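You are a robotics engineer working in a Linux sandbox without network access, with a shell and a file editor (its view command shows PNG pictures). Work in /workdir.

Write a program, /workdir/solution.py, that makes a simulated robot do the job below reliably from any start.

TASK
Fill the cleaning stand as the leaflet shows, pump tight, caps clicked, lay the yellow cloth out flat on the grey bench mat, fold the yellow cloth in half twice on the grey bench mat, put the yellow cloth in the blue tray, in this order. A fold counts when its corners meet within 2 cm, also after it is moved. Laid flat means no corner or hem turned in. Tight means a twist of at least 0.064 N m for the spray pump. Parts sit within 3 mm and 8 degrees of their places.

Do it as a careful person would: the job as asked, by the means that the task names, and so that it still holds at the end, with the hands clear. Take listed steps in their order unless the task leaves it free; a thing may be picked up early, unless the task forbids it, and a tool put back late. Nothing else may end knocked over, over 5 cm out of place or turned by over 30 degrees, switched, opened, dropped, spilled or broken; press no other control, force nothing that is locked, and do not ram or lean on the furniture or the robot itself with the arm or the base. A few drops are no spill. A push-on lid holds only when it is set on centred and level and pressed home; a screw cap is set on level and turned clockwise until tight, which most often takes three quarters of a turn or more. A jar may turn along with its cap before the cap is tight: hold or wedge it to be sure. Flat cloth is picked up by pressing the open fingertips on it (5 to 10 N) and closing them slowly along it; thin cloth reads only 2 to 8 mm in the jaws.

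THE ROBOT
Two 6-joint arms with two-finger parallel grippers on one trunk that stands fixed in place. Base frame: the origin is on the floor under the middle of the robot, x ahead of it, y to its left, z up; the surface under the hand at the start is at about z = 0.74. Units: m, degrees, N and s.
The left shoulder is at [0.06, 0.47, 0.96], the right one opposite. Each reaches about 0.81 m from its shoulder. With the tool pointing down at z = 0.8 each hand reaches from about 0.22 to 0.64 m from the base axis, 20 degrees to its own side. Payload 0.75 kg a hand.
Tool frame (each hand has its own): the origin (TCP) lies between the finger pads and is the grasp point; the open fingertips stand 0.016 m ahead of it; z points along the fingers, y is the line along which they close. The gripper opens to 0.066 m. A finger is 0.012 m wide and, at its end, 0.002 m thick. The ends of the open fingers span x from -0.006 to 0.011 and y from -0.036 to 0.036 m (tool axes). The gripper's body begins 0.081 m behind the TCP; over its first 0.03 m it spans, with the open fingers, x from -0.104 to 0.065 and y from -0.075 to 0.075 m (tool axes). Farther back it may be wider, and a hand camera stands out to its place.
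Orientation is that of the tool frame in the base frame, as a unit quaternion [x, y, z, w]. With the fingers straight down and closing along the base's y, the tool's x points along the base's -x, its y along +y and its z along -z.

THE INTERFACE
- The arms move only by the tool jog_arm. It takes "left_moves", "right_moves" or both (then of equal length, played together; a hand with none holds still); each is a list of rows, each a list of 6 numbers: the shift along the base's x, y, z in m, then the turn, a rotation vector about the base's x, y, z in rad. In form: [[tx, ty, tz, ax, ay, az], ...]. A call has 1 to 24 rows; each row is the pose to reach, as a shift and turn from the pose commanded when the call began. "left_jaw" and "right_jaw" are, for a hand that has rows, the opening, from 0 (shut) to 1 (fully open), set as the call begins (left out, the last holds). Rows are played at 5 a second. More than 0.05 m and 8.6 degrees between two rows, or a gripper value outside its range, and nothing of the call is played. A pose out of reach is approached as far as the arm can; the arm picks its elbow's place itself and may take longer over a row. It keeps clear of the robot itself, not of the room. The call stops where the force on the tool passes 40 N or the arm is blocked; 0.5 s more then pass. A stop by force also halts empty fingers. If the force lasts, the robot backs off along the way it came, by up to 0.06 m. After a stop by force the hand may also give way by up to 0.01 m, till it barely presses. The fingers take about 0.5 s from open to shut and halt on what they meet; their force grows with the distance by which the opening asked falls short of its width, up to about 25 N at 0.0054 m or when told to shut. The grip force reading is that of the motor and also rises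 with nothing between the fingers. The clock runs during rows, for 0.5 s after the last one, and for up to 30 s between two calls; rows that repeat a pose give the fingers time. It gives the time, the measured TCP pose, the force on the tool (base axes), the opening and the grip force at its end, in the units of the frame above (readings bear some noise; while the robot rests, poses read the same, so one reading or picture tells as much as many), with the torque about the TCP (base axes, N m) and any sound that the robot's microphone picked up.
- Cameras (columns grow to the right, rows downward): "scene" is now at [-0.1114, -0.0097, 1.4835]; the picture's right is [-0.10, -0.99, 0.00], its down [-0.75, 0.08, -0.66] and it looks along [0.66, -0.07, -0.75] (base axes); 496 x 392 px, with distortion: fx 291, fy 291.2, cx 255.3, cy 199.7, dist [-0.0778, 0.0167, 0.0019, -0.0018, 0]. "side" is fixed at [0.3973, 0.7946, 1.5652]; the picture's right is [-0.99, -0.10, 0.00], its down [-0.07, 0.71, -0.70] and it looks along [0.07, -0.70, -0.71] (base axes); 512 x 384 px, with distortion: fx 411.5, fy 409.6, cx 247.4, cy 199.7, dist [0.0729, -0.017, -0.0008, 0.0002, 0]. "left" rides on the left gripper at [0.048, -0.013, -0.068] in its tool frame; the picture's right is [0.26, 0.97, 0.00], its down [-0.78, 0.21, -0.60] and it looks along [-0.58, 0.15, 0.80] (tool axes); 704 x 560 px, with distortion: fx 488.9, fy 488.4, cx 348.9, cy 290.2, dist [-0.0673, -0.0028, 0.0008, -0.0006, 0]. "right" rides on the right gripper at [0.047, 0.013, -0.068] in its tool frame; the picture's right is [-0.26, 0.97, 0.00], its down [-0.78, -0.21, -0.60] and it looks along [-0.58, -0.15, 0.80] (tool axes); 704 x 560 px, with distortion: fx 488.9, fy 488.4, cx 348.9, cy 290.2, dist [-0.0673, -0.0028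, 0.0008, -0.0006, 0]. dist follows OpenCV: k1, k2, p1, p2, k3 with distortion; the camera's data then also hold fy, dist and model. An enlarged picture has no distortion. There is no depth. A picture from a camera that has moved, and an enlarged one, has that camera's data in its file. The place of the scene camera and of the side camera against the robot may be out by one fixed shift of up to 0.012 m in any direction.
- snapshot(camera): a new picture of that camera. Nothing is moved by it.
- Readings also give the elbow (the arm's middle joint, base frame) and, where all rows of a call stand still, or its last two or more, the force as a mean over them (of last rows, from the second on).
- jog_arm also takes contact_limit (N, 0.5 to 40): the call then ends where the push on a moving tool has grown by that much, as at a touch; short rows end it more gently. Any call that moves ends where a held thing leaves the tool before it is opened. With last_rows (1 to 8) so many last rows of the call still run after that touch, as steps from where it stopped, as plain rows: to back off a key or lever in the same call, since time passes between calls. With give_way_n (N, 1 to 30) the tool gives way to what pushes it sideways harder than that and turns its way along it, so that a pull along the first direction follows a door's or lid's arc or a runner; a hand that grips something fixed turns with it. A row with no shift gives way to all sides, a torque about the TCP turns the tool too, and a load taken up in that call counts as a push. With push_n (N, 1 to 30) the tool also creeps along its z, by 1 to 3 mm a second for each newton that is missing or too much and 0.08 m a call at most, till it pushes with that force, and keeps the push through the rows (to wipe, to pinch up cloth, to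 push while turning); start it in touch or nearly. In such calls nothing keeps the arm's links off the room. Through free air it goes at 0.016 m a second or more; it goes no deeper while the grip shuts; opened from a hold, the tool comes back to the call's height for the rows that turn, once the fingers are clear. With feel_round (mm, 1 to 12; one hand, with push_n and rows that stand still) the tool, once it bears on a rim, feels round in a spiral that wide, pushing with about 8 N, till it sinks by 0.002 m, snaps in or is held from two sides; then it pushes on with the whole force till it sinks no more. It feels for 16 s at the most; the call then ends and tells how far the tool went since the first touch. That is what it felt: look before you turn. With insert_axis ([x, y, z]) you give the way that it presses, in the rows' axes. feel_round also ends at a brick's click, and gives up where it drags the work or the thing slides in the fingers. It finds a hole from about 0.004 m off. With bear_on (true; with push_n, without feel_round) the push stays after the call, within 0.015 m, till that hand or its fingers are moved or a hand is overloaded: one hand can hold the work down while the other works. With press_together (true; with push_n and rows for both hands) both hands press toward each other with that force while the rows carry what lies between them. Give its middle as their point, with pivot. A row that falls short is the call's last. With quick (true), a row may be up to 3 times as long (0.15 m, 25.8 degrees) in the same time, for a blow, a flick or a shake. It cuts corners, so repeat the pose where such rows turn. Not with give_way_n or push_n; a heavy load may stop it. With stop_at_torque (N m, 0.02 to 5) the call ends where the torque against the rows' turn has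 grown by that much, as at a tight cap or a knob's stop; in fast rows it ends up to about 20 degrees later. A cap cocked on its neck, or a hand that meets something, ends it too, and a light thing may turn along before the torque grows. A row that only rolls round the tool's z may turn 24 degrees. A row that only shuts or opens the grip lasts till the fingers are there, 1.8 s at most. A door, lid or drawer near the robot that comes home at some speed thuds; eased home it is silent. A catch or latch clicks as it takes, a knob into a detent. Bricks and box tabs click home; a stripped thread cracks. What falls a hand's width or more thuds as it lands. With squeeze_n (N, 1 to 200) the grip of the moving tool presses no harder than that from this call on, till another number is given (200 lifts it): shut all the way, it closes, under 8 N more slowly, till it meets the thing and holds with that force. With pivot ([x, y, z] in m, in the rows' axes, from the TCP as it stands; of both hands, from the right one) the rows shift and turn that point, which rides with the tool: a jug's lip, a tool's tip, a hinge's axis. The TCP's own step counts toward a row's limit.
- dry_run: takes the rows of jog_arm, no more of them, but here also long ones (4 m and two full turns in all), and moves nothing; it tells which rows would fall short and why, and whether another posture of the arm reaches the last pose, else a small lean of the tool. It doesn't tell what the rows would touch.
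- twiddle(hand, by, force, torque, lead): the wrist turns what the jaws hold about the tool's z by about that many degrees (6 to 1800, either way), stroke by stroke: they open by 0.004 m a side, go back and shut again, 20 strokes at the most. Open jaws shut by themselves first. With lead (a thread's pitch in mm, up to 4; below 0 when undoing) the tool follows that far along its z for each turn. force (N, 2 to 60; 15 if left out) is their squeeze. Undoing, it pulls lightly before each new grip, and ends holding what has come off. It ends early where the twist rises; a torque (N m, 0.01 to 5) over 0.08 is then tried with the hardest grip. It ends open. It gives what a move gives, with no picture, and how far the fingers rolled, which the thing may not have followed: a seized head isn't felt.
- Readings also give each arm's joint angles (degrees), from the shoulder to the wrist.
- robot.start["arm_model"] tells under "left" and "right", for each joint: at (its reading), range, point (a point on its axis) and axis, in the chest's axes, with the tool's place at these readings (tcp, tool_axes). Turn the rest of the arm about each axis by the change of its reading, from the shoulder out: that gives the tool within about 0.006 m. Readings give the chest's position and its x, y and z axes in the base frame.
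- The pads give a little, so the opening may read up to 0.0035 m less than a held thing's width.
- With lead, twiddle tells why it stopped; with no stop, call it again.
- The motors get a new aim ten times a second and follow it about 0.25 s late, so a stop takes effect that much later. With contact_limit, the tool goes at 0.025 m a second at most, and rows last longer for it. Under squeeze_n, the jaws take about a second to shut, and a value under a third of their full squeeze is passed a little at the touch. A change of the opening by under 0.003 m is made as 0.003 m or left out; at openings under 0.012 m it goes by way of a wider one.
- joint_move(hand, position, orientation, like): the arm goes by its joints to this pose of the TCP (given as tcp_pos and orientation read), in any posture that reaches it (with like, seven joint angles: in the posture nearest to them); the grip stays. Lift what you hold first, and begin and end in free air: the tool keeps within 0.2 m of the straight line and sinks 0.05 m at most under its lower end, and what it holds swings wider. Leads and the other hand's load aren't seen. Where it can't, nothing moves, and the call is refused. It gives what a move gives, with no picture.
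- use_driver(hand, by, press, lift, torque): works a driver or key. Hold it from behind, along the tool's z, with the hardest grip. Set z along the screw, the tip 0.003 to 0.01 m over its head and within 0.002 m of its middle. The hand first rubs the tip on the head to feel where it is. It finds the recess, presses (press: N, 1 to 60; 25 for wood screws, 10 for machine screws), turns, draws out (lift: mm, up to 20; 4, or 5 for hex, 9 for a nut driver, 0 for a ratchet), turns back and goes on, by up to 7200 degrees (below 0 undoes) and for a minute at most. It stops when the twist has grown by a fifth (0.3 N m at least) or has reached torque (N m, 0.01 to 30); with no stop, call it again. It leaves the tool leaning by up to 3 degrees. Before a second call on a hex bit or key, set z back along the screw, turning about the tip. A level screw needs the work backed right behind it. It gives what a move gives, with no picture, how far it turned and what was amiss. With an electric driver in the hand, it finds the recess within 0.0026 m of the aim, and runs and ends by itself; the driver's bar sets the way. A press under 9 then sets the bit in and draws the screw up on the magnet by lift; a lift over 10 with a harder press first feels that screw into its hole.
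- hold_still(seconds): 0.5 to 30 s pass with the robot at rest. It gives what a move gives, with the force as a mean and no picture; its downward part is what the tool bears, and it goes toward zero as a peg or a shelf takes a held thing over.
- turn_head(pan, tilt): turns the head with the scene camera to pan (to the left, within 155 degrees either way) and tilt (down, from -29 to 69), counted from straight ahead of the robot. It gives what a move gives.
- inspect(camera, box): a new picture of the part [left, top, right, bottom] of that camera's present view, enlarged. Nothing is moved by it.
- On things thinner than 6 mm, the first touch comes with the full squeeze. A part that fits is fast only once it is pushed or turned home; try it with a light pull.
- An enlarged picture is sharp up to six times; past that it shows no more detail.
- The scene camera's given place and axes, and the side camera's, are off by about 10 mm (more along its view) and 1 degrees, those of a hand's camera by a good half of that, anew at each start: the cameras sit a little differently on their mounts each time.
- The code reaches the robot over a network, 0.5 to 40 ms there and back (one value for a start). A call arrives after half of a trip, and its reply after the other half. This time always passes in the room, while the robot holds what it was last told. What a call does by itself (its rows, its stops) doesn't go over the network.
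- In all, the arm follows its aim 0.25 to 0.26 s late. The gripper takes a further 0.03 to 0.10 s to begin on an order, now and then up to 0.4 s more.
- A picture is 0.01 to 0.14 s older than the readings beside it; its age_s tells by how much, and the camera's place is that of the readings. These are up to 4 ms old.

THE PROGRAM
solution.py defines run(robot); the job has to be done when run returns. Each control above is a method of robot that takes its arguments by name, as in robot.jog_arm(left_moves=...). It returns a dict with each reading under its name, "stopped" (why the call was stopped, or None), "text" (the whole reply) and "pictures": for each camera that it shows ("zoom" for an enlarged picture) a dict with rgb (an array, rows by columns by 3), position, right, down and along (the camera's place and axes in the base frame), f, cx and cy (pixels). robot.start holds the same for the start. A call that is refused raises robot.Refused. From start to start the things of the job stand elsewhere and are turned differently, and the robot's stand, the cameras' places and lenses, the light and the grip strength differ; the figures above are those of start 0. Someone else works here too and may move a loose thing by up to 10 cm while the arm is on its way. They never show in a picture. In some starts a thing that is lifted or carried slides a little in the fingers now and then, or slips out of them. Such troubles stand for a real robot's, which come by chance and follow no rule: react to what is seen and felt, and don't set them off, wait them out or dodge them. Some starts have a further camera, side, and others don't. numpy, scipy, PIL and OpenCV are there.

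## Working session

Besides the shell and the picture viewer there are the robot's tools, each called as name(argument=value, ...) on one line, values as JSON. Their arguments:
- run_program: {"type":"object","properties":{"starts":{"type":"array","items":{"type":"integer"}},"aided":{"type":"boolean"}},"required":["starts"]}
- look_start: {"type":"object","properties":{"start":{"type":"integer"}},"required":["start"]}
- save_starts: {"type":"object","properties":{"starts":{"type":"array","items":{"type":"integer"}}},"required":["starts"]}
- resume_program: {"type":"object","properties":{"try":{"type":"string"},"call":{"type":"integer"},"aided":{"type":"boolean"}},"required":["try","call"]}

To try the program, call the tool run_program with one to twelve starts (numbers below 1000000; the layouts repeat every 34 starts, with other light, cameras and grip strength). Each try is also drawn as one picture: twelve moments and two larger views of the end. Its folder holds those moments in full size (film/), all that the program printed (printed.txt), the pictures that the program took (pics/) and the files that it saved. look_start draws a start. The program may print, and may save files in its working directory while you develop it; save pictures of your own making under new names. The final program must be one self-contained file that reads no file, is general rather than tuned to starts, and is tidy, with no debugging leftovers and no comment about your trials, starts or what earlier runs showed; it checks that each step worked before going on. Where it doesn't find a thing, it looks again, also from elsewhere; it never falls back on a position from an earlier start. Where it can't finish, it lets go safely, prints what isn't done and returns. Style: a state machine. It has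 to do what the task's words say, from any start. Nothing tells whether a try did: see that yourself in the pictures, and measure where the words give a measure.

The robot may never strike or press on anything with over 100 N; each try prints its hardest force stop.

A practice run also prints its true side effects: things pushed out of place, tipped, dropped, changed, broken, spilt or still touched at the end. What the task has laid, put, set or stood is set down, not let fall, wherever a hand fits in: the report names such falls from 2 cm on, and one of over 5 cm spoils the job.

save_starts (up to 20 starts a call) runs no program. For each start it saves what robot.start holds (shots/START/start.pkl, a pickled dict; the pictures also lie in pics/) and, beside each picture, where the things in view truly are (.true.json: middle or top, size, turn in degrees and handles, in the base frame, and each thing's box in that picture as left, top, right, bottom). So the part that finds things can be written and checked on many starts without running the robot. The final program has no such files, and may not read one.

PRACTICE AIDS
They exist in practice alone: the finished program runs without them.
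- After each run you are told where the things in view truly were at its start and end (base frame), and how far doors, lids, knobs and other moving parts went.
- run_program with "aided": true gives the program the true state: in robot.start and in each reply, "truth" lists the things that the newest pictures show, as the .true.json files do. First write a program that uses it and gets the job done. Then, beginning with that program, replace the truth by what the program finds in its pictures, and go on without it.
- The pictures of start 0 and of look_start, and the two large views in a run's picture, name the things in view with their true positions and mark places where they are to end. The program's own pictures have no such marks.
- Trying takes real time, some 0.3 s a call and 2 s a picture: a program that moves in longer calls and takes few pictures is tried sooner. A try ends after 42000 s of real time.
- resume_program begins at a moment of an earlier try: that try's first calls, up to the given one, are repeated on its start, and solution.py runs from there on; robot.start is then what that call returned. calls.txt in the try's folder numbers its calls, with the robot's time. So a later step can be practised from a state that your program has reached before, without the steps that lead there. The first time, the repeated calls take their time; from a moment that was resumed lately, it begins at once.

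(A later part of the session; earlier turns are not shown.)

```bash
cd /workdir/dev; cat > t_y.py <<'EOF'
from t_ev import *
ims=[];lab=[]
for r in folds('017'):
    R=Run(r['dir']); e=r['ends'][-1]
    if r['layers']!=2 and r['dir'][-2:]!='80': continue
    for n in (e['n']-2,e['n']-1,e['n']):
        v=masked(R,n); im=bgr(v,g=0.7)
        cv2.drawContours(im,cv2.findContours(v.hidden.astype(np.uint8),cv2.RETR_LIST,cv2.CHAIN_APPROX_NONE)[0],-1,(255,0,255),1)
        for p in e['C']: cv2.circle(im,tuple(np.clip(v.project(p[None])[0],-999,1999).astype(int)),4,(255,0,0),-1)
        for p in e['data']: cv2.circle(im,tuple(np.clip(v.project(p[None])[0],-999,1999).astype(int)),6,(0,255,0),2)
        ims.append(im); lab.append('%s %d %s'%(r['dir'][9:],n,v.camera))
cv2.imwrite('/tmp/m.png',mont(ims,3,480,lab))
EOF
python3 t_y.py
```

```text
(no output)
```

View /tmp/m.png

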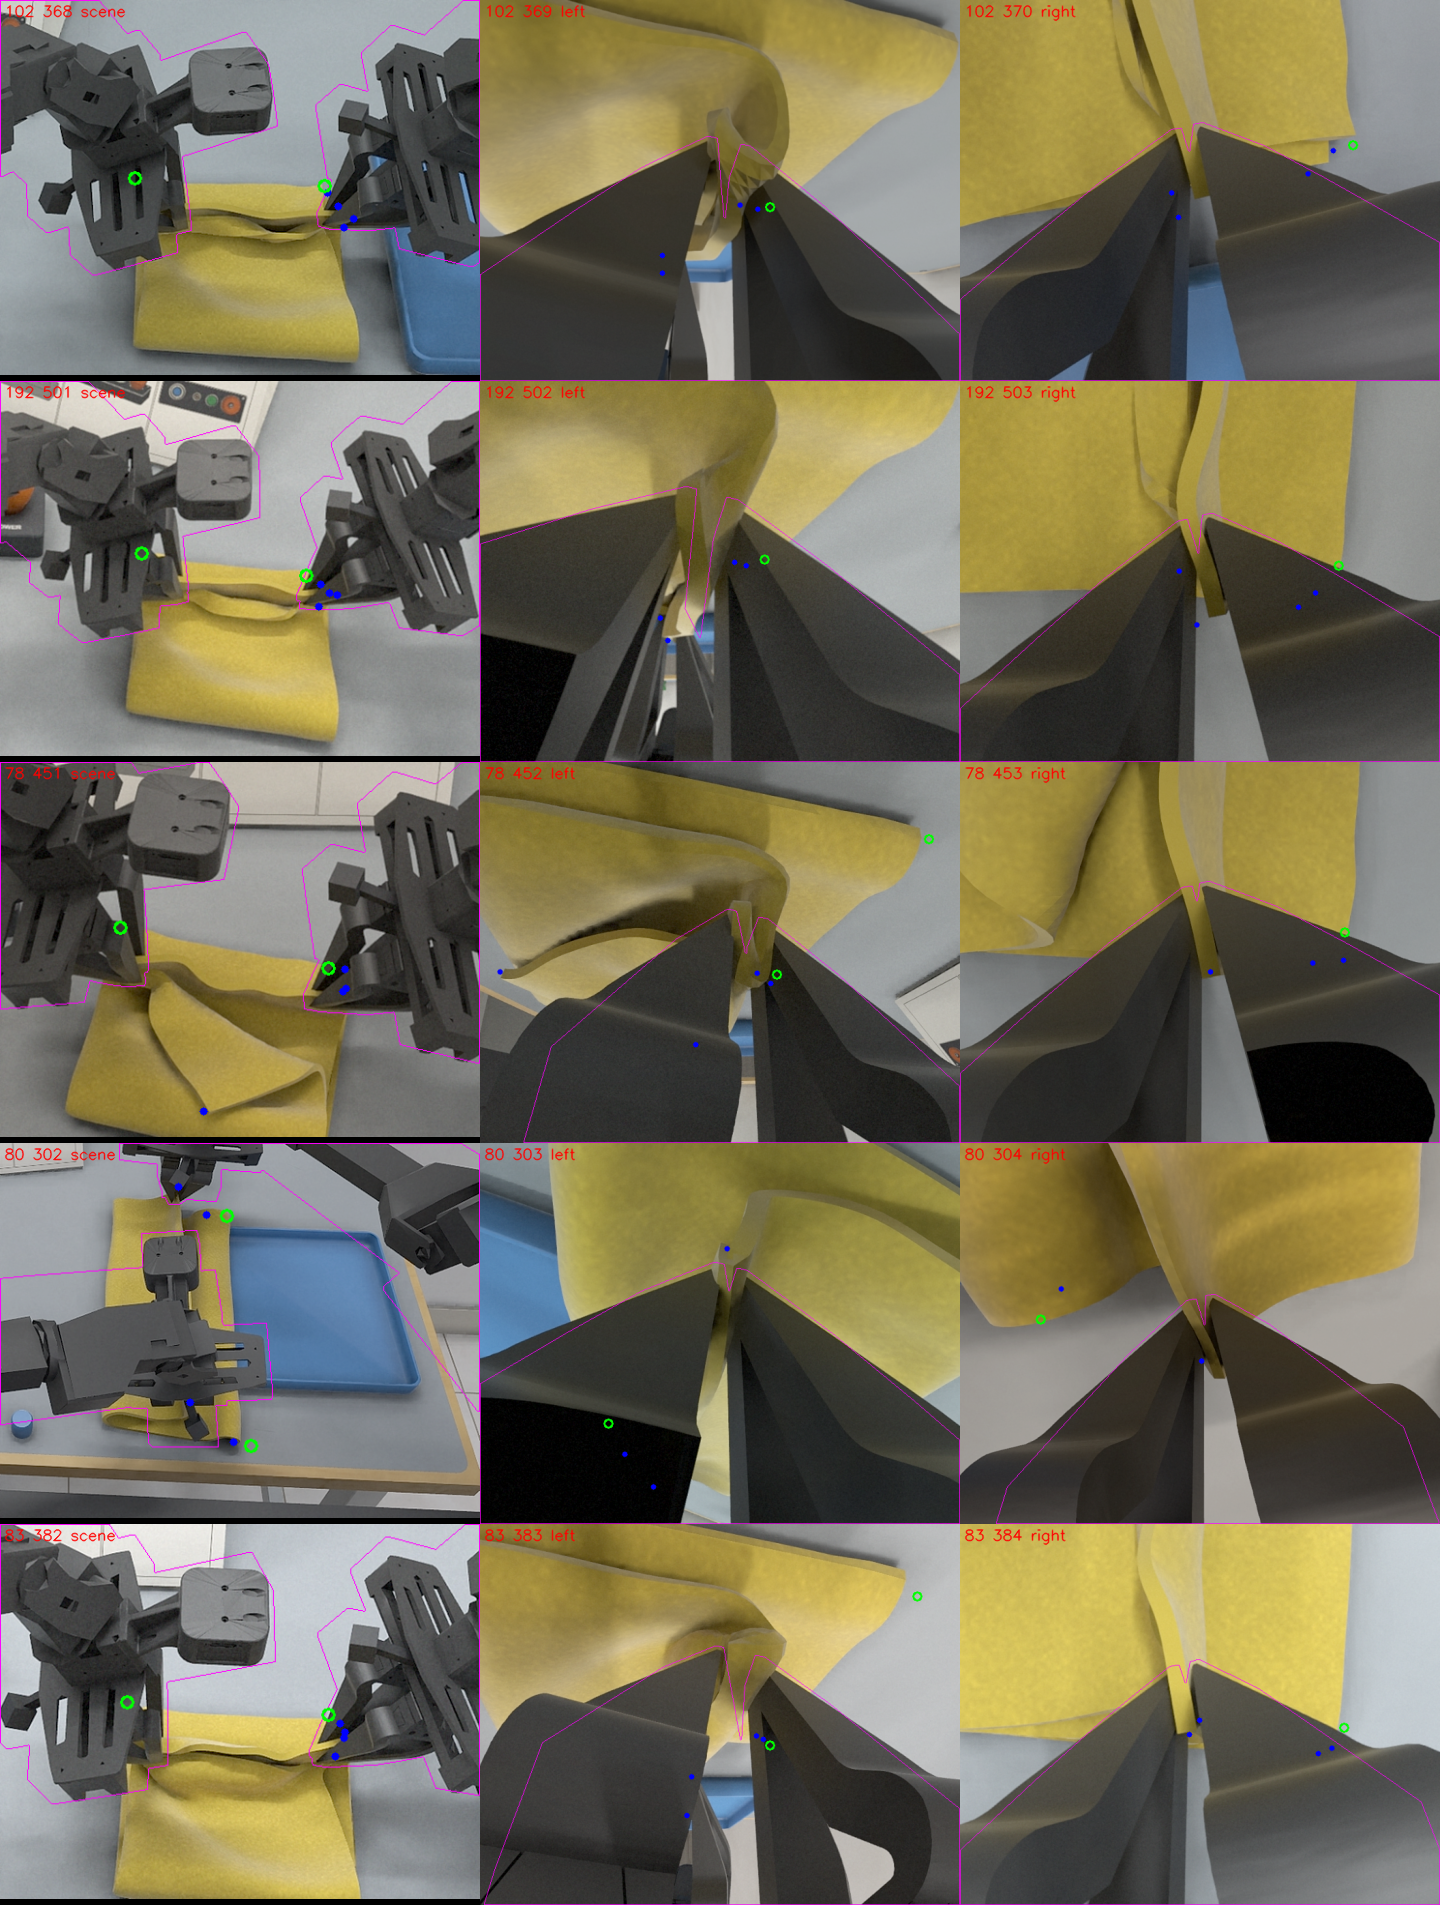

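```bash
cd /workdir/dev; cat t_acts.py | head -40; python3 t_hist.py 017 | cut -c1-260; python3 t_acts.py 017 141
```

```text
"""montage of judge pictures with the chosen corners: t_acts.py RUN start[:n,n..] ..."""
import sys,re
from dv import *
ims=[];lab=[]
for a in sys.argv[2:]:
    s,_,ns=a.partition(':'); R=Run(f'{sys.argv[1]}_start{s}'); L=open(R.dir+'/notes.txt').read().replace('\n ',' ').split('\n')
    J=[int(re.match(r'\[(\d+)',l).group(1)) for l in L if 'TRUE judge' in l]
    for n in (map(int,ns.split(',')) if ns else J):
        v=R.view(n); k=0.0014; g=np.stack(np.meshgrid(0.30-np.arange(440)*k,0.70-np.arange(380)*k),-1)[...,::-1]; P=np.concatenate([g,np.full(g.shape[:2]+(1,),0.744)],-1)
        w=R.view(n-1); im=sample(bgr(w),w.project(P)); px=v.project(P); ok=v.shows(px); im[ok]=sample(bgr(v),px)[ok]
        pt=lambda p:(int((0.30-p[1])/k),int((0.70-p[0])/k))
        for i,c in enumerate(R.T[n]['yellow cloth']['own_corners']): cv2.putText(im,str(i),(pt(c)[0]-4,pt(c)[1]+4),0,0.45,(255,0,0),1)
        for l in L:
            if l.startswith('[%d '%n) and 'ACTION' in l:
                for x,y in re.findall(r'\[ *([-\d.]+) *, *([-\d.]+) *\]',l): cv2.circle(im,pt((float(x),float(y))),9,(0,0,255),1)
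        ims.append(im); lab.append(f'{s}:{n}')
cv2.imwrite('/tmp/m.png',mont(ims,min(6,len(ims)),270,lab))
102 |250 J0.35/.35 P|281 J0.97/.94 P|311 J1.0/.95 F1|347 J0.52/.48 F2|381 J0.27/.21 stow|406 J0.27/.22 The job is done. 525s TRAY 
141  !spray pump is not in i !rip on the spray pump  !rip on the spray pump  !rip on the spray pump  !rip on the spray pump  !rip on the spray pump  !rip on the spray pump |199 J0.31/.29 P|233 J0.37/.35 P|269 J0.4/.40 P|301 J0.87/.83 P|331 J0.92/.89 P|360 J0.8
192  !spray pump is not wher|313 J0.24/.23 P|349 J0.33/.31 P|380 J0.79/.75 P|410 J0.85/.81 P|441 J1.0/.97 F1|477 J0.52/.48 F2|514 J0.27/.23 stow|540 J0.26/.22 The job is done. 711s TRAY 
62  !dust blower needs anot !dust blower does not s !dust blower needs anot !dust blower is not whe !dust blower does not s|398 J0.26/.25 P|430 J0.93/.89 P|462 J0.97/.94 P|494 J0.99/.95 Not done: lay the cloth out fl 663s TRAY 
76  !dust blower is not in  !rip on the dust blower !rip on the dust blower !rip on the dust blower !rip on the dust blower !rip on the dust blower !rip on the dust blower|281 J0.35/.33 P|319 J0.42/.40 P|347 J0.95/.90 P|377 J0.98/.93 P|406 J0.97/.92 D|424 J0.4
78 |311 J0.24/.22 D|329 J0.5/.49 P|361 J0.77/.74 P|391 J1.0/.96 F1|430 J0.51/.48 F2|464 J0.28/.23 stow|490 J0.28/.22 The job is done. 618s TRAY 
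80  !held thing left the to !held thing left the to !fingers did not close  !fingers did not close  !fingers did not close  !fingers did not close  !fingers did not close  !fingers did not close |218 J0.36/.35 P|249 J0.96/.92 P|279 J0.99/.93 F1|315 J0.44/.43 S
83  !pump has slipped in th !green cap is not where|274 J0.24/.22 P|305 J1.0/.95 F1|342 J0.52/.47 F2 !se was out of reach.|358 J0.52/.45 F2|395 J0.27/.22 stow|420 J0.27/.22 The job is done. 526s TRAY 
93  !pump has slipped in th !pump has slipped in th|471 J0.25/.23 P|505 J0.42/.39 D|523 J0.36/.35 D|541 J0.32/.33 Not done: lay the cloth out fl 683s TRAY 
```

View /tmp/m.png

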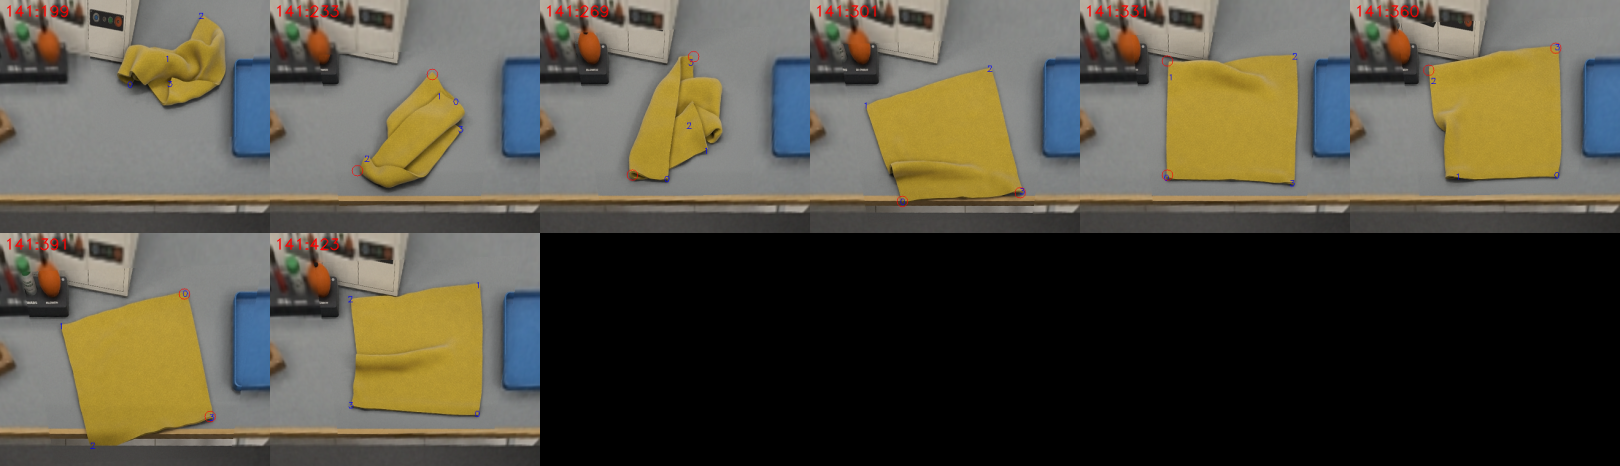

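```bash
cd /workdir/dev; python3 t_acts.py 017 62 76 93 80 192 102; tr '\n' '~' < ../runs/017_start141/notes.txt | sed 's/~ / /g' | tr '~' '\n' | awk -F'[][ ]' '$2>=269' | grep -E "ACTION|lay from|SHAPE|TRUE laid|Trouble|pinched|stretch" | grep -v stretch | cut -c1-200
```

```text
[269 449s]   SHAPE [ 85.8  247.13 109.76 290.73] [292.2  277.34] fill 1.424 area 0.402 [np.float64(0.3), np.float64(0.3), np.float64(0.0), np.float64(0.0), np.float64(0.0), np.float64(0.0), np.float64
[269 449s]   ACTION 0.3190758164457634 [(array([0.3 , 0.09]), np.float64(0.317540896712035)), (array([ 0.57, -0.05]), np.float64(0.8408715023795589))] stuck False
[280 463s]   pinched [('left', array([ 0.69, -4.51,  4.18]), 0.0089), ('right', array([-2.34,  3.55,  3.93]), 0.0042)]
[290 474s]   lay from 0.36
[294 485s]   TRUE laid open 0.75 top 0.774 [ 261   77  751  458  173  743  544 -110  743  320 -186  766] d01 12 23 30 02 13 [219 296 238 270 339 385]
[301 494s]   SHAPE [274.7  287.4  295.4  232.73] [362.93 405.02] fill 1.030 area 0.838 [np.float64(0.7), np.float64(0.7), np.float64(1.0), np.float64(0.7)]
[301 494s]   ACTION 1.558070557290743 [(array([0.24, 0.09]), np.float64(0.6991087775081377)), (array([ 0.26, -0.18]), np.float64(1.0))] stuck False
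[311 507s]   pinched [('left', array([ 0.24, -2.5 ,  2.4 ]), 0.006), ('right', array([2.1 , 1.65, 1.78]), 0.0034)]
[320 517s]   lay from 0.36
[324 528s]   TRUE laid open 0.85 top 0.781 [ 299  104  759  523   95  744  572 -189  743  315 -171  781] d01 12 23 30 02 13 [225 288 260 276 401 340]
[331 537s]   SHAPE [289.2  288.24 286.8  261.38] [401.97 393.67] fill 1.020 area 0.895 [np.float64(0.7), np.float64(0.8), np.float64(1.0), np.float64(0.7)]
[331 537s]   ACTION 0.8347829131970025 [(array([0.56, 0.1 ]), np.float64(0.7161098240433704)), (array([0.3, 0.1]), np.float64(0.7913063560893253))] stuck False
[342 553s]   pinched [('left', array([ 0.73, -3.15,  4.53]), 0.0106), ('right', array([0.08, 0.86, 2.27]), 0.003)]
[349 562s]   lay from 0.36
[353 574s]   TRUE laid open 0.82 top 0.778 [ 320 -167  747  316   63  763  515  111  743  592 -172  744] d01 12 23 30 02 13 [231 206 293 272 340 363]
[360 583s]   SHAPE [253.94 292.03 295.59 252.71] [391.   380.67] fill 1.048 area 0.867 [np.float64(0.5), np.float64(1.0), np.float64(0.7), np.float64(1.0)]
[360 583s]   ACTION 0.19716461262441734 [(array([0.54, 0.12]), np.float64(0.5107438271836221)), (array([ 0.59, -0.17]), np.float64(0.9671489628530718))] stuck False
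[372 603s]   pinched [('left', array([ 0.95, -4.19,  4.57]), 0.0073), ('right', array([-1.2 ,  6.78,  3.12]), 0.0067)]
[380 612s]   lay from 0.36
[384 624s]   TRUE laid open 0.79 top 0.775 [ 561 -122  749  487  161  747  300   78  751  314 -175  755] d01 12 23 30 02 13 [293 205 253 253 329 378]
[391 633s]   SHAPE [284.93 290.94 293.12 279.78] [409.98 402.19] fill 1.043 area 0.956 [np.float64(1.0), np.float64(0.4), np.float64(1.0), np.float64(1.0)]
[391 633s]   ACTION 1.1419986299975318 [(array([ 0.28, -0.18]), np.float64(0.9800973951020898)), (array([ 0.56, -0.12]), np.float64(0.9890298092565241))] stuck False
[403 649s]   pinched [('left', array([ 4.06, -0.04,  3.06]), 0.0042), ('right', array([-0.5,  4.4,  2.7]), 0.0065)]
[411 659s]   lay from 0.36
[415 671s]   TRUE laid open 0.86 top 0.776 [ 313 -172  753  579 -175  745  548  117  743  315  102  743] d01 12 23 30 02 13 [266 294 233 274 373 383]
[423 682s]   SHAPE [287.44 295.22 292.38 241.11] [399.92 387.98] fill 1.023 area 0.879 [np.float64(0.7), np.float64(1.0), np.float64(0.7), np.float64(0.8)]
```

View /tmp/m.png

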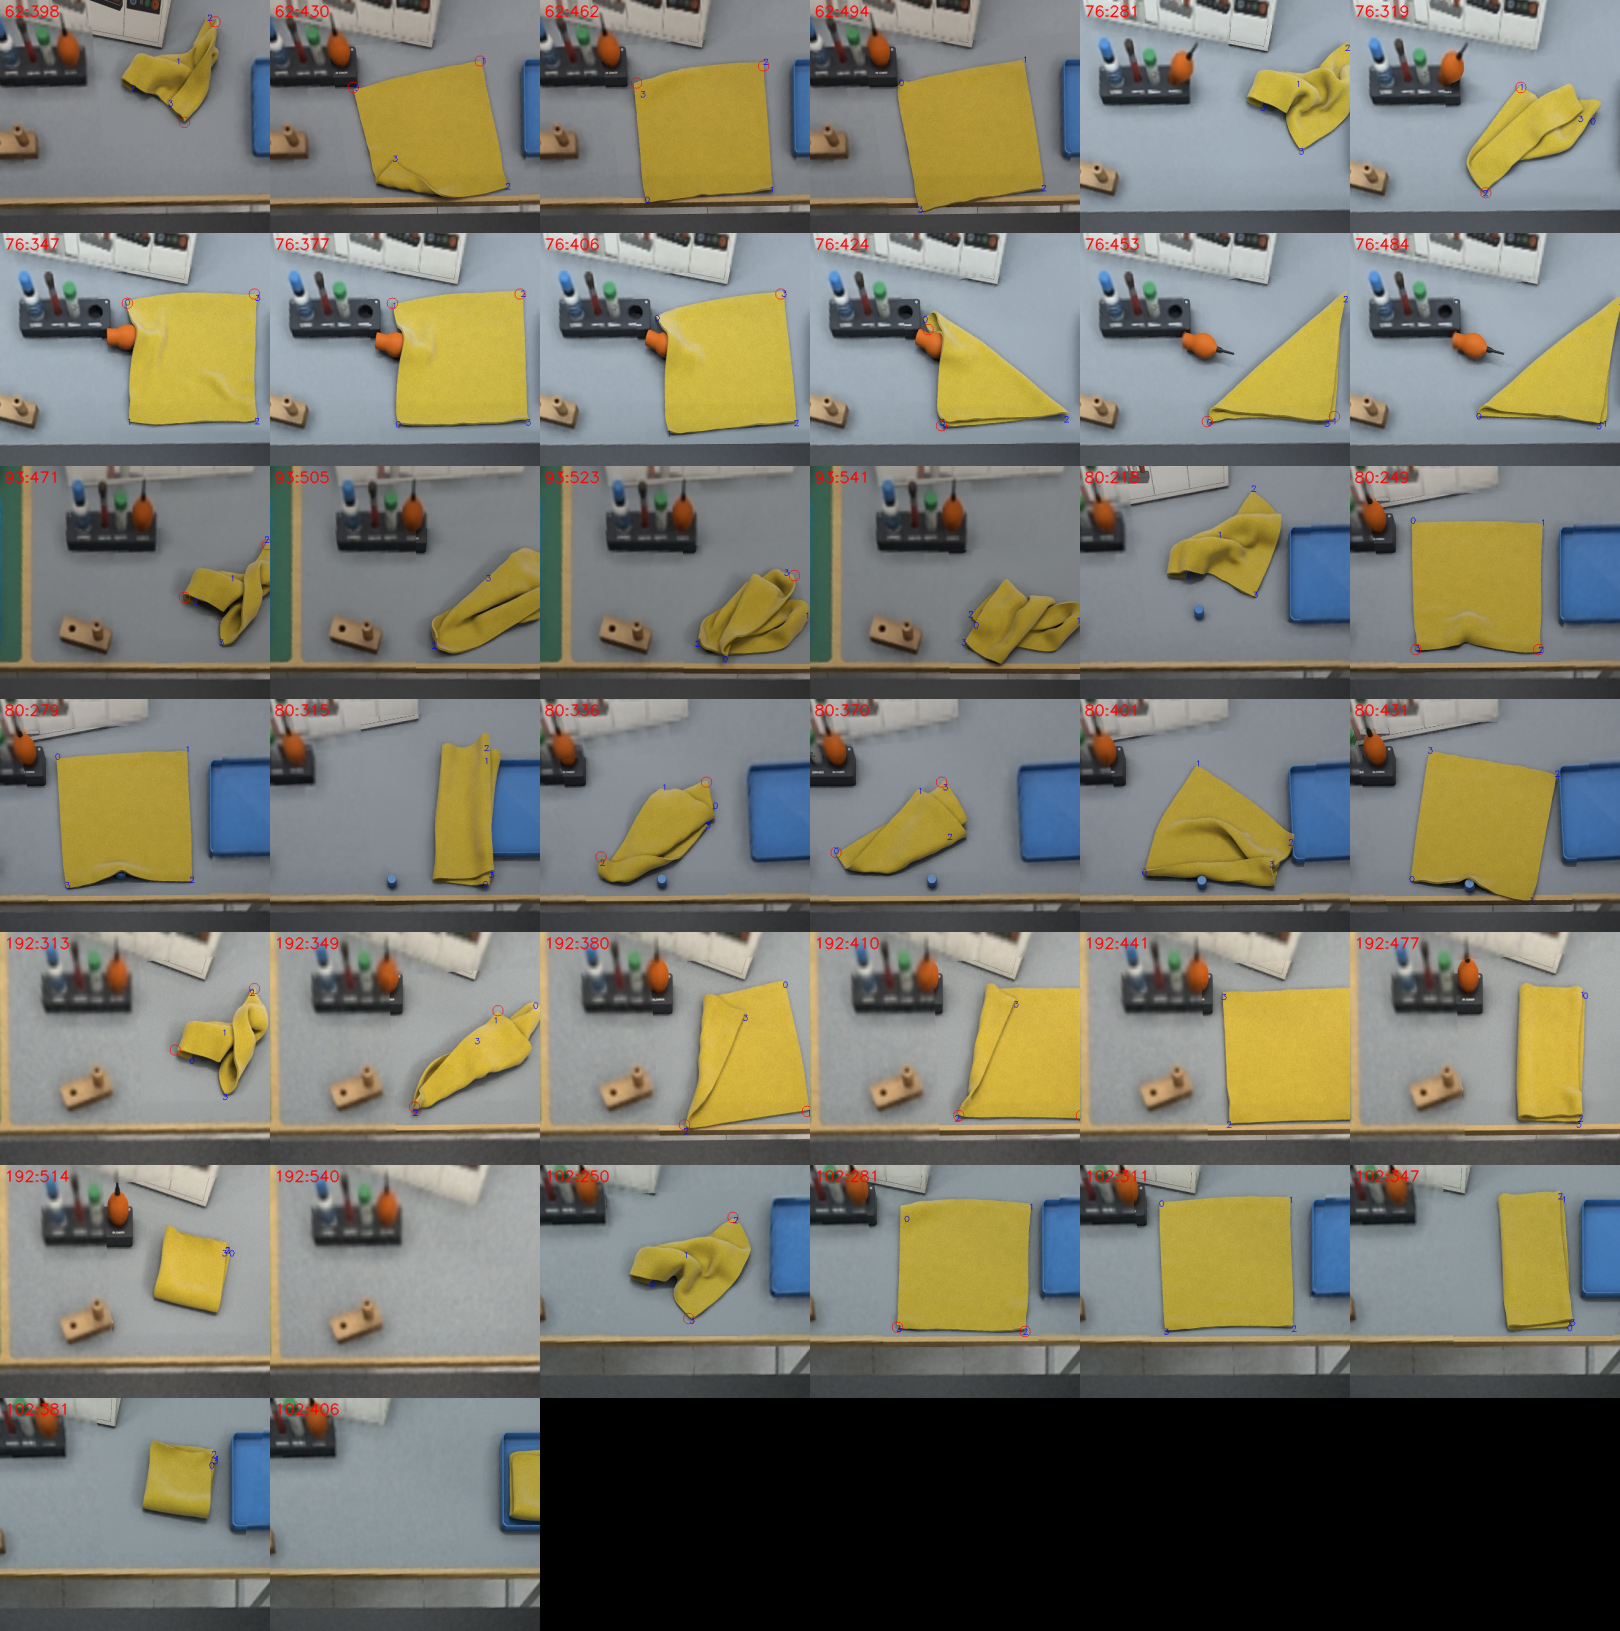

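```bash
cd /workdir/dev; cat t_cplan.py; cat ../parts/p65_bench.py | sed -n 1,120p
```

```text
"""cloth planning on all layouts from true corners"""
from t_plan import *
np.set_printoptions(precision=2,suppress=True,linewidth=200)
sol.note=lambda *a:None
class C:
    def __init__(s,p,e1,e2): s.place=at_height(p,0.743); s.edges=np.array([unit(at_height(e1,0)),unit(at_height(e2,0))]); s.inward=unit(s.edges.sum(0)); s.quality=1
class O:
    def __init__(s,q): s.q=q
    def quad(s): return s.q
class Stop(Exception): pass
class FakeCell:
    class calibration:
        offsets=staticmethod(lambda h:np.zeros(6))
def tilt(P): return '%d'%round(angle_between(P.R[:,2],-UP)/DEG)
def yt(x): return '%d/%s'%(round(bearing(-x.tool.R[:,0])/DEG),tilt(x.tool))
def stop(*a): raise Stop
for s in (map(int,sys.argv[1:]) if len(sys.argv)>1 else range(34)):
    b,tr=layout(s); T=truth(s); t0=time.time(); b.cell=FakeCell
    for n in MOUNTS: b.things[n].pose=seat_of(n,b.things[MOUNTS[n][0]])
    F=Folder(b); pl=F.work_place(); out='%2d %.2f %.2f pl %.3f %+.3f '%(s,*tr[:2],pl[0],pl[1]-tr[1])
    c=np.array(T['yellow cloth']['own_corners']); a=unit(at_height(c[2]-c[3],0)); n=np.cross(UP,a)
    c3,c2=C(c[3],a,n),C(c[2],n,-a)
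    try: p,w=F.plan_hang(pl,c3,c2); out+='|h'
    except Trouble as e: out+='|nohang '+str(e)[4:16]
    for st in (0,1):
        try: p,w=cheapest(F.plan_drag,[(h,pl,c3,st) for h in HANDS])
        except Trouble as e: out+='|nodrag%d'%st
    X,Y=AHEAD,LEFT; q=np.array([pl+Y*0.15,pl-Y*0.15,pl-Y*0.15+X*0.3,pl+Y*0.15+X*0.3])
    try:
        p,w=F.plan_hang(pl,C(q[0],-Y,X),C(q[1],X,Y))
        w=F.plan_lay(p,pl,0.135,0); out+=' lay %.2f '%((w[0]['left']*TIP).p[0]-pl[0])+tilt(w[0]['left'])
        for half in (0.103,0.152): F.level_with(p,pl,half,0,0.15,HANGING+0.055)
        for st in TRAIL: F.posed({'right':p['right']},{'right':pl+st})
    except Trouble as e: out+='|noagain '+str(e)
    try:
        p,w,e=F.plan_first_fold(q); u=unit(e[1]-e[0]); v=np.cross(UP,u)
        out+=' |f1 '+' '.join(yt(x) for x in p.values())+' y%.2f th%d max %d %d '%((e[0]+v*0.075)[1],round(bearing(u)/DEG),*[max(int(tilt(x[h])) for x in w) for h in HANDS])+'rel '+','.join(tilt(x) for x in F.posed(p,{'left':e[0]+u*0.016+v*0.032+UP*0.017,'right':e[1]-u*0.016+v*0.032+UP*0.017},wrap(bearing(u)+np.pi/2)).values())
        q=np.array([e[0]+v*0.15,e[0],e[1],e[1]+v*0.15])
        p,w,e=F.plan_second_fold(q); out+=' |f2 '+' '.join(yt(x) for x in p.values())+' g%.0f'%(F.arms_gap({h:x.tool for h,x in p.items()},0.045)*1e3)
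        q=np.array([e[0]-u*0.15,e[1]-u*0.15,e[1],e[0]]); F.peek=stop; F.open_sides=[-v,u]
        F.stow(O(q))
    except Stop: out+='|stow'
    except Trouble as e: out+=' !'+str(e)
    print(out,'%.1fs'%(time.time()-t0),flush=True)
# ---------------------------------------------------------------- the bench

PARKED = {"left": Pose([0.22, 0.56, 1.05], tool_down(0)), "right": Pose([0.24, -0.52, 1.05], tool_down(0))}
# Viewpoints round the stand: x from the stand, y, z and the hand's yaw in degrees.
VIEWPOINTS = {"left": [(-0.20, 0.46, 0.97, -50), (-0.30, 0.34, 1.03, -80), (-0.26, 0.17, 0.96, -5),
                       (-0.08, 0.10, 0.96, 60), (-0.07, 0.34, 0.99, -55)],
              "right": [(-0.07, -0.12, 0.96, 40), (-0.08, -0.12, 1.08, 120), (-0.07, -0.30, 0.96, 120),
                        (-0.23, -0.30, 1.02, 30), (-0.29, -0.14, 0.98, 70)]}
PLATFORM_EDGE = np.array([0.178, 0.862])  # x and z of the upper front edge of the robot's body
IN_REACH = np.min([length((CELLS - SHOULDER[hand])[..., :2]) for hand in HANDS], 0) < 0.76


class Bench:
    """Where the things on the bench are, and how much room there is between them."""

    def __init__(self, cell):
        self.cell = cell
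        self.things = {}
        self.mounted = set()
        self.glimpses = []  # pictures from a hand's camera that may show what has gone amiss
        self.mat = np.ones(CELLS.shape[:2], bool)
        self.heap = np.zeros(CELLS.shape[:2])

    def survey(self):
        """Look round the stand with all cameras, calibrate them, and find everything."""
        cell = self.cell
        cell.call("turn_head", pan=3, tilt=50)
        wide = cell.view("scene")
        guesses = likely_poses(FIXTURES["stand"][1], [wide], find_mat([wide]), 1)
        if not guesses:
            raise Trouble("the stand is not in sight")
        stand = guesses[0][1].p + UP * 0.03
        views = [cell.view("scene", stand + [-0.1, 0, 0], 0.27), cell.view("scene", stand + [0.1, -0.04, 0.08], 0.22)]
        views += self.look_round(stand)
        support = cell.calibration.solve(views)
        if any(sum(count >= 12 for view, count in zip(views, support) if view.camera == camera) < least
               for camera, least in (("scene", 1), ("left", 3), ("right", 3))):
            raise Trouble("the cameras do not see enough of the same features")
        wide.pose = cell.calibration.camera_pose("scene", wide.basis)
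        for view in views + [wide]:
            cell.hide_arms(view)
        self.mat = find_mat([wide])
        self.things = {"leaflet": find_leaflet(cell.calibration.landmarks, at_height(stand, TABLE), self.mat, wide)}
        views += self.overview()
        for name in list(FIXTURES) + list(PARTS):
            if not self.locate(name, views) and name in ("stand", "tray"):
                raise Trouble(f"the {name} is not in sight")

    def look_round(self, target):
        """Pictures of a place from both hands' cameras, taken from all sides."""
        cell, views = self.cell, []
        for spots in zip(*VIEWPOINTS.values()):
            cell.move_both({hand: looking_at(hand, [min(target[0], 0.62) + x, y, z], yaw * DEG, target + [0.02, 0, 0.02])
                            for hand, (x, y, z, yaw) in zip(VIEWPOINTS, spots)}, 0.045, dict.fromkeys(HANDS, JAW_SPAN))
            views += [cell.view(hand) for hand in HANDS]
        cell.move_both(PARKED, 0.045)
        return views

    def mat_point(self, ahead, right):
        """The point of the mat that far from its near left corner."""
        cells = CELLS[self.mat]
        return np.array([cells[:, 0].min() + ahead, cells[:, 1].max() - right, TABLE])

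    def overview(self):
        """Enlarged pictures of the whole mat; they also tell where the cloth lies."""
        views = [self.cell.view("scene", self.mat_point(0.21, right), 0.2) for right in (0.14, 0.44, 0.72)]
        self.mark_cloth(views)
        return views

    def mark_cloth(self, views):
        cloth = ndimage.binary_opening(votes(views, CELLS, 8, 0, "yellow") > 0.4)
        self.heap = np.minimum(0.006 * cloth + ndimage.distance_transform_edt(cloth) * CELL, 0.055)

    def open_cells(self, but, margin):
        """The cells on the mat and within a margin round it on which no other thing is known to stand."""
        allowed = ndimage.binary_dilation(self.mat, iterations=round(margin / CELL)) & IN_REACH
        for name, thing in self.things.items():
            if name == "leaflet":
                local = thing.pose.local(CELLS)
                allowed &= (local[..., 2] > 0) | (np.abs(local[..., 1]) > LEAFLET.size[1] / 2)
            elif name != but and {name, but} - {"block", "post", "dust brush"}:
                allowed &= ~ndimage.binary_fill_holes(thing.distance(CELLS + UP * 0.011) < 0.004)
        return allowed

    def others(self, *but):
        return [thing for name, thing in self.things.items() if name not in but]

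    def locate(self, name, views, margin=0.016):
        """Search the views for a thing, in each way that it may rest; returns whether it was found."""
        shape, *rests = FIXTURES[name] if name in FIXTURES else (PARTS[name].shape, *PARTS[name].rests)
        allowed, matches = self.open_cells(name, margin), []
        for rest in rests:
            colour, edges, thing = search(shape, rest, views, allowed, self.others(name, "post"))
            if colour > 0.2 and edges > 0.33 or name == "tray" and colour > 0.4:
                matches.append((edges * colour ** 0.3, thing))
                if edges > 0.6:
                    break
        if not matches:
            self.things.pop(name, None)
            return False
        thing = self.things[name] = max(matches, key=lambda match: match[0])[1]
        if name == "dust brush" and "block" in self.things and "post" not in self.things:
            block = self.things["block"].pose.p
            self.things["post"] = Thing(POST, Pose(at_height(2 * block - thing.pose.p, TABLE), np.eye(3)))
        return True

    def find_again(self, name):
        """Search for a thing round its last place; where it is hidden or found about there, it counts as unmoved."""
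        known = self.things[name]
        found = self.locate(name, [self.cell.view("scene", known.pose.p, 0.25)])
        if not found or length(self.things[name].pose.p - known.pose.p) < 0.008:
            self.things[name] = known

    def forget(self, name):
        self.things.pop(name, None)
        self.mounted.discard(name)
        for rider in [rider for rider in self.mounted if MOUNTS[rider][0] == name]:
            self.forget(rider)

    def on_seat(self, name, seat, more_views=()):
```

```bash
cd /workdir/dev; sed -n 120,203p ../parts/p65_bench.py; sed -n 1,40p t_plan.py; grep -n "LEAFLET\b" ../parts/p55_things.py ../parts/p60_see.py; grep -n "def find_leaflet" -A32 ../parts/p60_see.py
```

```text
    def on_seat(self, name, seat, more_views=()):
        """The part, as the cameras see it on or about its seat, and the share of its edges that show."""
        views = list(more_views) + [self.cell.view("scene", seat.p + UP * 0.04, 0.07)]
        thing, others, axis = Thing(PARTS[name].shape, seat), self.others(name), seat.R[:, 2]
        take_best(thing, views, twists(np.outer(np.arange(-8 if name == "spray pump" else -2, 9) * MM, axis)), others)
        edges = fit_edges(thing, views, wobble(1 * MM, 1.5 * MM, 2.5 * DEG), others)
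        if edges < 0.6:
            other, leans = Thing(thing.shape, seat), np.arange(-32, 33, 4)[:, None] * DEG
            take_best(other, views, grid_of(twists(np.outer(np.arange(0, 26, 3) * MM, axis)), *(
                twists(turns=leans * way, about=axis * entry_of(name)) for way in np.eye(3)[:2])), others, 2 * MM)
            rival = fit_edges(other, views, wobble(2 * MM, 2 * MM, 3 * DEG), others)
            if rival > edges + 0.08:
                thing, edges = other, rival
        colour = colour_share(name, thing, views, others)
        note("  on seat", name, edges, colour)
        return thing, edges if colour is None or colour > 0.15 else 0.0

    def seat(self, name):
        return seat_of(name, self.things[MOUNTS[name][0]])

    def has_seat(self, name):
        return MOUNTS[name][0] in self.mounted | {"stand"}

    def is_by_seat(self, name):
        thing = self.things[name]
        return self.has_seat(name) and not is_lying(thing) and length(thing.pose.p - self.seat(name).p) < 0.04

    def locate_on_seat(self, name, views):
        """Look whether a part is on its seat, be it ever so badly."""
        if not self.has_seat(name):
            return False
        thing, edges = self.on_seat(name, self.seat(name))
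        if edges < 0.58 or (colour_share(name, thing, views, self.others()) or 0) < 0.25:
            return False
        self.things[name] = thing
        if sits_right(name, thing, self.seat(name)):
            self.mounted.add(name)
        return True

    def refresh_fixtures(self, views):
        """Search for the stand and the block where they no longer show; what they bear goes along with them."""
        for name, riders in (("stand", self.mounted), ("block", {"post"})):
            known = self.things.get(name)
            if known and fit_edges(Thing(known.shape, known.pose), views, table_freedom(known, 2 * MM), self.others(name)) < 0.4:
                riders = {rider: self.things.pop(rider) for rider in riders & self.things.keys()}
                self.locate(name, views)
                move = self.things.setdefault(name, known).pose * known.pose.inverse()
                note("  fixture", name, known.pose.offset_to(self.things[name].pose) * 1e3)
                self.things.update({rider: Thing(thing.shape, move * thing.pose) for rider, thing in riders.items()})

    def refresh(self, more_views=()):
        """Check that the things are where they were, and search for those that are not."""
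        views, self.glimpses = self.overview() + self.glimpses + list(more_views), []
        self.refresh_fixtures(views)
        for name in PARTS:
            if name in self.things:
                thing, others = Thing(PARTS[name].shape, self.things[name].pose), self.others(name)
                share = colour_share(name, thing, views, others)
                if share is not None and share < 0.3 and fit_edges(thing, views, table_freedom(thing, 2 * MM), others) < 0.45:
                    note("  gone", name, share)
                    self.forget(name)
        for name in MOUNTS:
            if name not in self.things and not self.locate_on_seat(name, views):
                self.locate(name, views, 0.05 if len(views) > 3 else 0.016)

    def room(self, points, ignore=()):
        """How far each of the points keeps from the things and the robot's body."""
        heap = cell_values(self.heap, points) * ("cloth" not in ignore)
        room = np.where(heap > 0, np.maximum(points[:, 2] - TABLE - heap, 0.004), 1.0)
        room = np.minimum(room, length(np.maximum(points[:, ::2] - PLATFORM_EDGE, 0)))
        for name, thing in self.things.items():
            if name not in ignore:
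                room = np.minimum(room, thing.distance(points))
        return room

    def arm_room(self, hand, pose, width, ignore=()):
        """How far the arm keeps from everything; the fingers may come nearer than the rest, and reach the table."""
        points = arm_skin(hand, pose, width)
        fingers, rest = points[:len(FINGER_SKIN)], points[len(FINGER_SKIN):]
        rest = rest[(rest[:, 2] < TABLE + 0.18) | (self.things["leaflet"].distance(rest) < 0.05)]
        room = min(self.room(fingers, ignore).min(), 3 * (fingers[:, 2].min() - TABLE) + 0.008)
        return min(room, self.room(rest, ignore).min() - 0.006, rest[:, 2].min() - TABLE - 0.01) if len(rest) else room


"""plan the whole stand phase on all layouts, from the true places"""
from dv import *
from tab import truth
import time,sys
np.set_printoptions(precision=0,suppress=True,linewidth=200)
def layout(s):
    T=truth(s); b=Bench(None)
    tr=np.array(T['blue tray']['centre']) if 'blue tray' in T else np.array(T['grey bench mat']['top'])-[0.15,0.31,0]; tr[2]=TABLE
    b.things['stand']=Thing(FIXTURES['stand'][0],Pose(tr+[0.097,0.577,0],rot_z(-np.pi/2))); b.things['tray']=Thing(FIXTURES['tray'][0],Pose(tr,np.eye(3)))
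    L=T.get('leaflet',dict(centre=tr+[0.28,0.5,0],yaw=-90)); yaw=(L['yaw']+90)*DEG; R=rot_z(yaw)@rot_y(-70*DEG)
    b.things['leaflet']=Thing(LEAFLET,Pose(at_height(L['centre'],0.8725)-0.048*heading(yaw),R))
    B=T['drilled block']; b.things['block']=Thing(FIXTURES['block'][0],Pose(at_height(B['centre'],TABLE),rot_z(B['yaw']*DEG)))
    b.things['post']=Thing(POST,Pose(at_height(2*np.array(B['centre'])-T['dust brush']['centre'],TABLE),np.eye(3)))
    for n,P in PARTS.items():
        t=T[n]
        if n=='spray pump':
            p=Pose([0,0,TABLE],rot_z(t['yaw']*DEG))*P.rests[0].pose; p=p.shifted((t['centre']-p.world(UP*0.044))*[1,1,0])
        else: p=Pose(at_height(t['centre'],t['foot_top_z'][0]),np.eye(3))
        b.things[n]=Thing(P.shape,p)
    d=CELLS-tr; b.mat=(d[...,0]>-0.187)&(d[...,1]>-0.13)&(d[...,1]<0.755)
    m=np.zeros(b.mat.shape,np.uint8); C=np.array(T['yellow cloth']['corners']+T['yellow cloth']['own_corners'])
    cv2.fillConvexPoly(m,cv2.convexHull(np.rint((C[:,:2]-CELLS[0,0,:2])/CELL)[:,::-1].astype(np.int32)),1)
    b.heap=np.minimum(0.006*m+ndimage.distance_transform_edt(m)*CELL,0.055); return b,tr
if __name__=='__main__':
  for s in (map(int,sys.argv[1:]) if len(sys.argv)>1 else range(34)):
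    b,tr=layout(s); F=Fitter(b); out='%2d %.2f '%(s,tr[1]); t0=time.time(); cur=dict(PARKED)
    for name in MOUNTS:
        out+='| '
        for k in range(3):
            try: t,d=F.plan(name)
            except Trouble as e: out+='FAIL '; d=True; break
            out+='%s%d/%d:%d '%(t.hand[0].upper(),round(angle_between(t.pick.tool.R[:,2],-UP)/DEG),round(angle_between(t.place.tool.R[:,2],-UP)/DEG),t.cost)
            try:
                F.planner.route(t.hand,cur[t.hand],t.pick.tool*HOVER,t.grip.opening(t.pick.gap))
                F.planner.route(t.hand,t.pick.tool.shifted(UP*0.03),t.place.tool.shifted(UP*(0.025+entry_of(name)*d)),t.grip.width,t.grip)
            except Trouble as e: out+='NOROUTE '
            cur=dict(PARKED); cur[t.hand]=t.place.tool*HOVER
            b.things[name].pose=t.place.tool*t.grip.held
            if d: break
        b.things[name].pose=seat_of(name,b.things[MOUNTS[name][0]])
../parts/p55_things.py:128:LEAFLET, LEAFLET_LEAN = Slab((282, 420, 4), 0, spacing=12), 20 * DEG
../parts/p60_see.py:182:    middle = stand + heading(yaw) * depth + R @ (LEAFLET.size * [0.5, 0, -1])
../parts/p60_see.py:187:    side = sides[ndimage.uniform_filter1d(busy, int(LEAFLET.size[1] / 0.003), mode="constant").argmax()]
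../parts/p60_see.py:188:    leaflet = Thing(LEAFLET, Pose(middle + side * R[:, 1], R))
173:def find_leaflet(landmarks, stand, mat, view):
174-    """The leaflet behind the stand: on the plane of most landmarks there, where the view shows print."""
175-    points = landmarks[(landmarks[:, 2] > TABLE + 0.03) & (length((landmarks - stand)[:, :2]) < 0.4)] - stand
176-
177-    def support(plane):
178-        return np.sum(np.abs(points @ heading(plane[0]) - points[:, 2] * np.tan(LEAFLET_LEAN) - plane[1]) < 0.003)
179-
180-    yaw, depth = max(itertools.product(np.arange(-30, 31) * DEG, np.arange(0.03, 0.26, 0.003)), key=support)
181-    R = rot_z(yaw) @ rot_y(LEAFLET_LEAN - np.pi / 2)
182-    middle = stand + heading(yaw) * depth + R @ (LEAFLET.size * [0.5, 0, -1])
183-    sides = np.arange(-0.5, 0.35, 0.003)
184-    sheet = middle + sides[:, None, None] * R[:, 1] + np.arange(-0.1, 0.08, 0.003)[:, None] * R[:, 0]
185-    busy = np.tanh(sample(length(np.concatenate(gradients(view, 1.0), 2)), view.project(sheet)) / 3).mean(1)
186-    busy[sheet[:, 0, 1] > CELLS[mat][:, 1].max() + 0.02] = 0
187-    side = sides[ndimage.uniform_filter1d(busy, int(LEAFLET.size[1] / 0.003), mode="constant").argmax()]
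188-    leaflet = Thing(LEAFLET, Pose(middle + side * R[:, 1], R))
189-    take_best(leaflet, [view], twists(np.outer(np.arange(-0.04, 0.02, 0.002), R[:, 1])))
190-    return leaflet
191-
192-
```

```bash
cd /workdir/dev; cat > t_room.py <<'EOF'
from t_plan import *
sol.note=lambda *a:None
for s in range(34):
    b,tr=layout(s); b.cell=None
    for n in MOUNTS: b.things[n].pose=seat_of(n,b.things[MOUNTS[n][0]])
    F=Folder(b); near=F.near_edge(); out='%2d xt %.3f yt %.2f near %.3f wp %.3f|'%(s,tr[0],tr[1],near,F.work_place()[1]-tr[1])
    for y in (0.26,0.27,0.28,0.29,0.30,0.31):
        hem=np.outer(np.linspace(-1,1,31)*0.15,LEFT)+[near,tr[1]+y,TABLE]
        a=next((a for a in np.arange(0.2,0.42,0.005) if min(b.room(hem+AHEAD*a+UP*z,['cloth','tray']).min() for z in (0.005,0.03,0.06))<0.006),0.42)
        out+=' %d'%(a*1e3)
    print(out)
EOF
python3 t_room.py
```

```text
 0 xt 0.495 yt -0.33 near 0.316 wp 0.290| 355 355 355 355 355 355
 1 xt 0.445 yt -0.28 near 0.268 wp 0.290| 355 355 355 355 355 355
 2 xt 0.445 yt -0.43 near 0.268 wp 0.280| 365 365 360 360 355 200
 3 xt 0.445 yt -0.38 near 0.268 wp 0.290| 345 345 345 345 345 345
 4 xt 0.445 yt -0.38 near 0.268 wp 0.290| 375 375 370 370 365 365
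 5 xt 0.445 yt -0.33 near 0.268 wp 0.290| 280 280 280 280 280 280
 6 xt 0.395 yt -0.33 near 0.263 wp 0.290| 325 320 320 320 315 315
 7 xt 0.445 yt -0.43 near 0.268 wp 0.290| 355 355 355 355 355 355
 8 xt 0.395 yt -0.43 near 0.263 wp 0.290| 310 310 310 310 310 310
 9 xt 0.445 yt -0.38 near 0.268 wp 0.290| 355 355 355 355 355 355
10 xt 0.445 yt -0.48 near 0.268 wp 0.290| 335 335 335 335 335 335
11 xt 0.445 yt -0.48 near 0.268 wp 0.290| 375 375 375 370 370 365
12 xt 0.445 yt -0.28 near 0.268 wp 0.290| 355 355 350 350 345 345
13 xt 0.445 yt -0.38 near 0.268 wp 0.290| 355 355 355 355 355 355
14 xt 0.445 yt -0.38 near 0.268 wp 0.290| 355 355 355 355 355 355
15 xt 0.445 yt -0.38 near 0.268 wp 0.290| 355 355 355 355 355 355
16 xt 0.495 yt -0.38 near 0.316 wp 0.290| 355 355 355 355 355 355
17 xt 0.445 yt -0.38 near 0.268 wp 0.290| 355 355 355 355 355 355
18 xt 0.395 yt -0.43 near 0.263 wp 0.290| 320 315 315 315 315 315
19 xt 0.445 yt -0.38 near 0.268 wp 0.290| 355 355 355 355 355 355
20 xt 0.445 yt -0.38 near 0.268 wp 0.290| 355 355 355 355 355 355
21 xt 0.445 yt -0.28 near 0.268 wp 0.290| 385 380 380 380 380 375
22 xt 0.445 yt -0.48 near 0.268 wp 0.290| 355 355 355 355 355 355
23 xt 0.445 yt -0.28 near 0.268 wp 0.290| 355 355 355 355 355 355
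24 xt 0.495 yt -0.33 near 0.316 wp 0.290| 355 355 355 355 355 355
25 xt 0.445 yt -0.53 near 0.268 wp 0.290| 355 355 355 355 355 355
26 xt 0.445 yt -0.38 near 0.268 wp 0.290| 355 355 355 355 355 355
27 xt 0.445 yt -0.33 near 0.268 wp 0.290| 355 355 355 355 355 355
28 xt 0.445 yt -0.38 near 0.268 wp 0.290| 320 320 320 320 320 320
29 xt 0.445 yt -0.48 near 0.268 wp 0.290| 355 355 355 355 355 355
30 xt 0.495 yt -0.38 near 0.316 wp 0.290| 355 355 355 355 355 355
31 xt 0.445 yt -0.38 near 0.268 wp 0.290| 355 355 355 355 355 355
32 xt 0.495 yt -0.38 near 0.316 wp 0.290| 355 355 355 355 355 355
33 xt 0.445 yt -0.28 near 0.268 wp 0.290| 355 355 355 355 355 355
```

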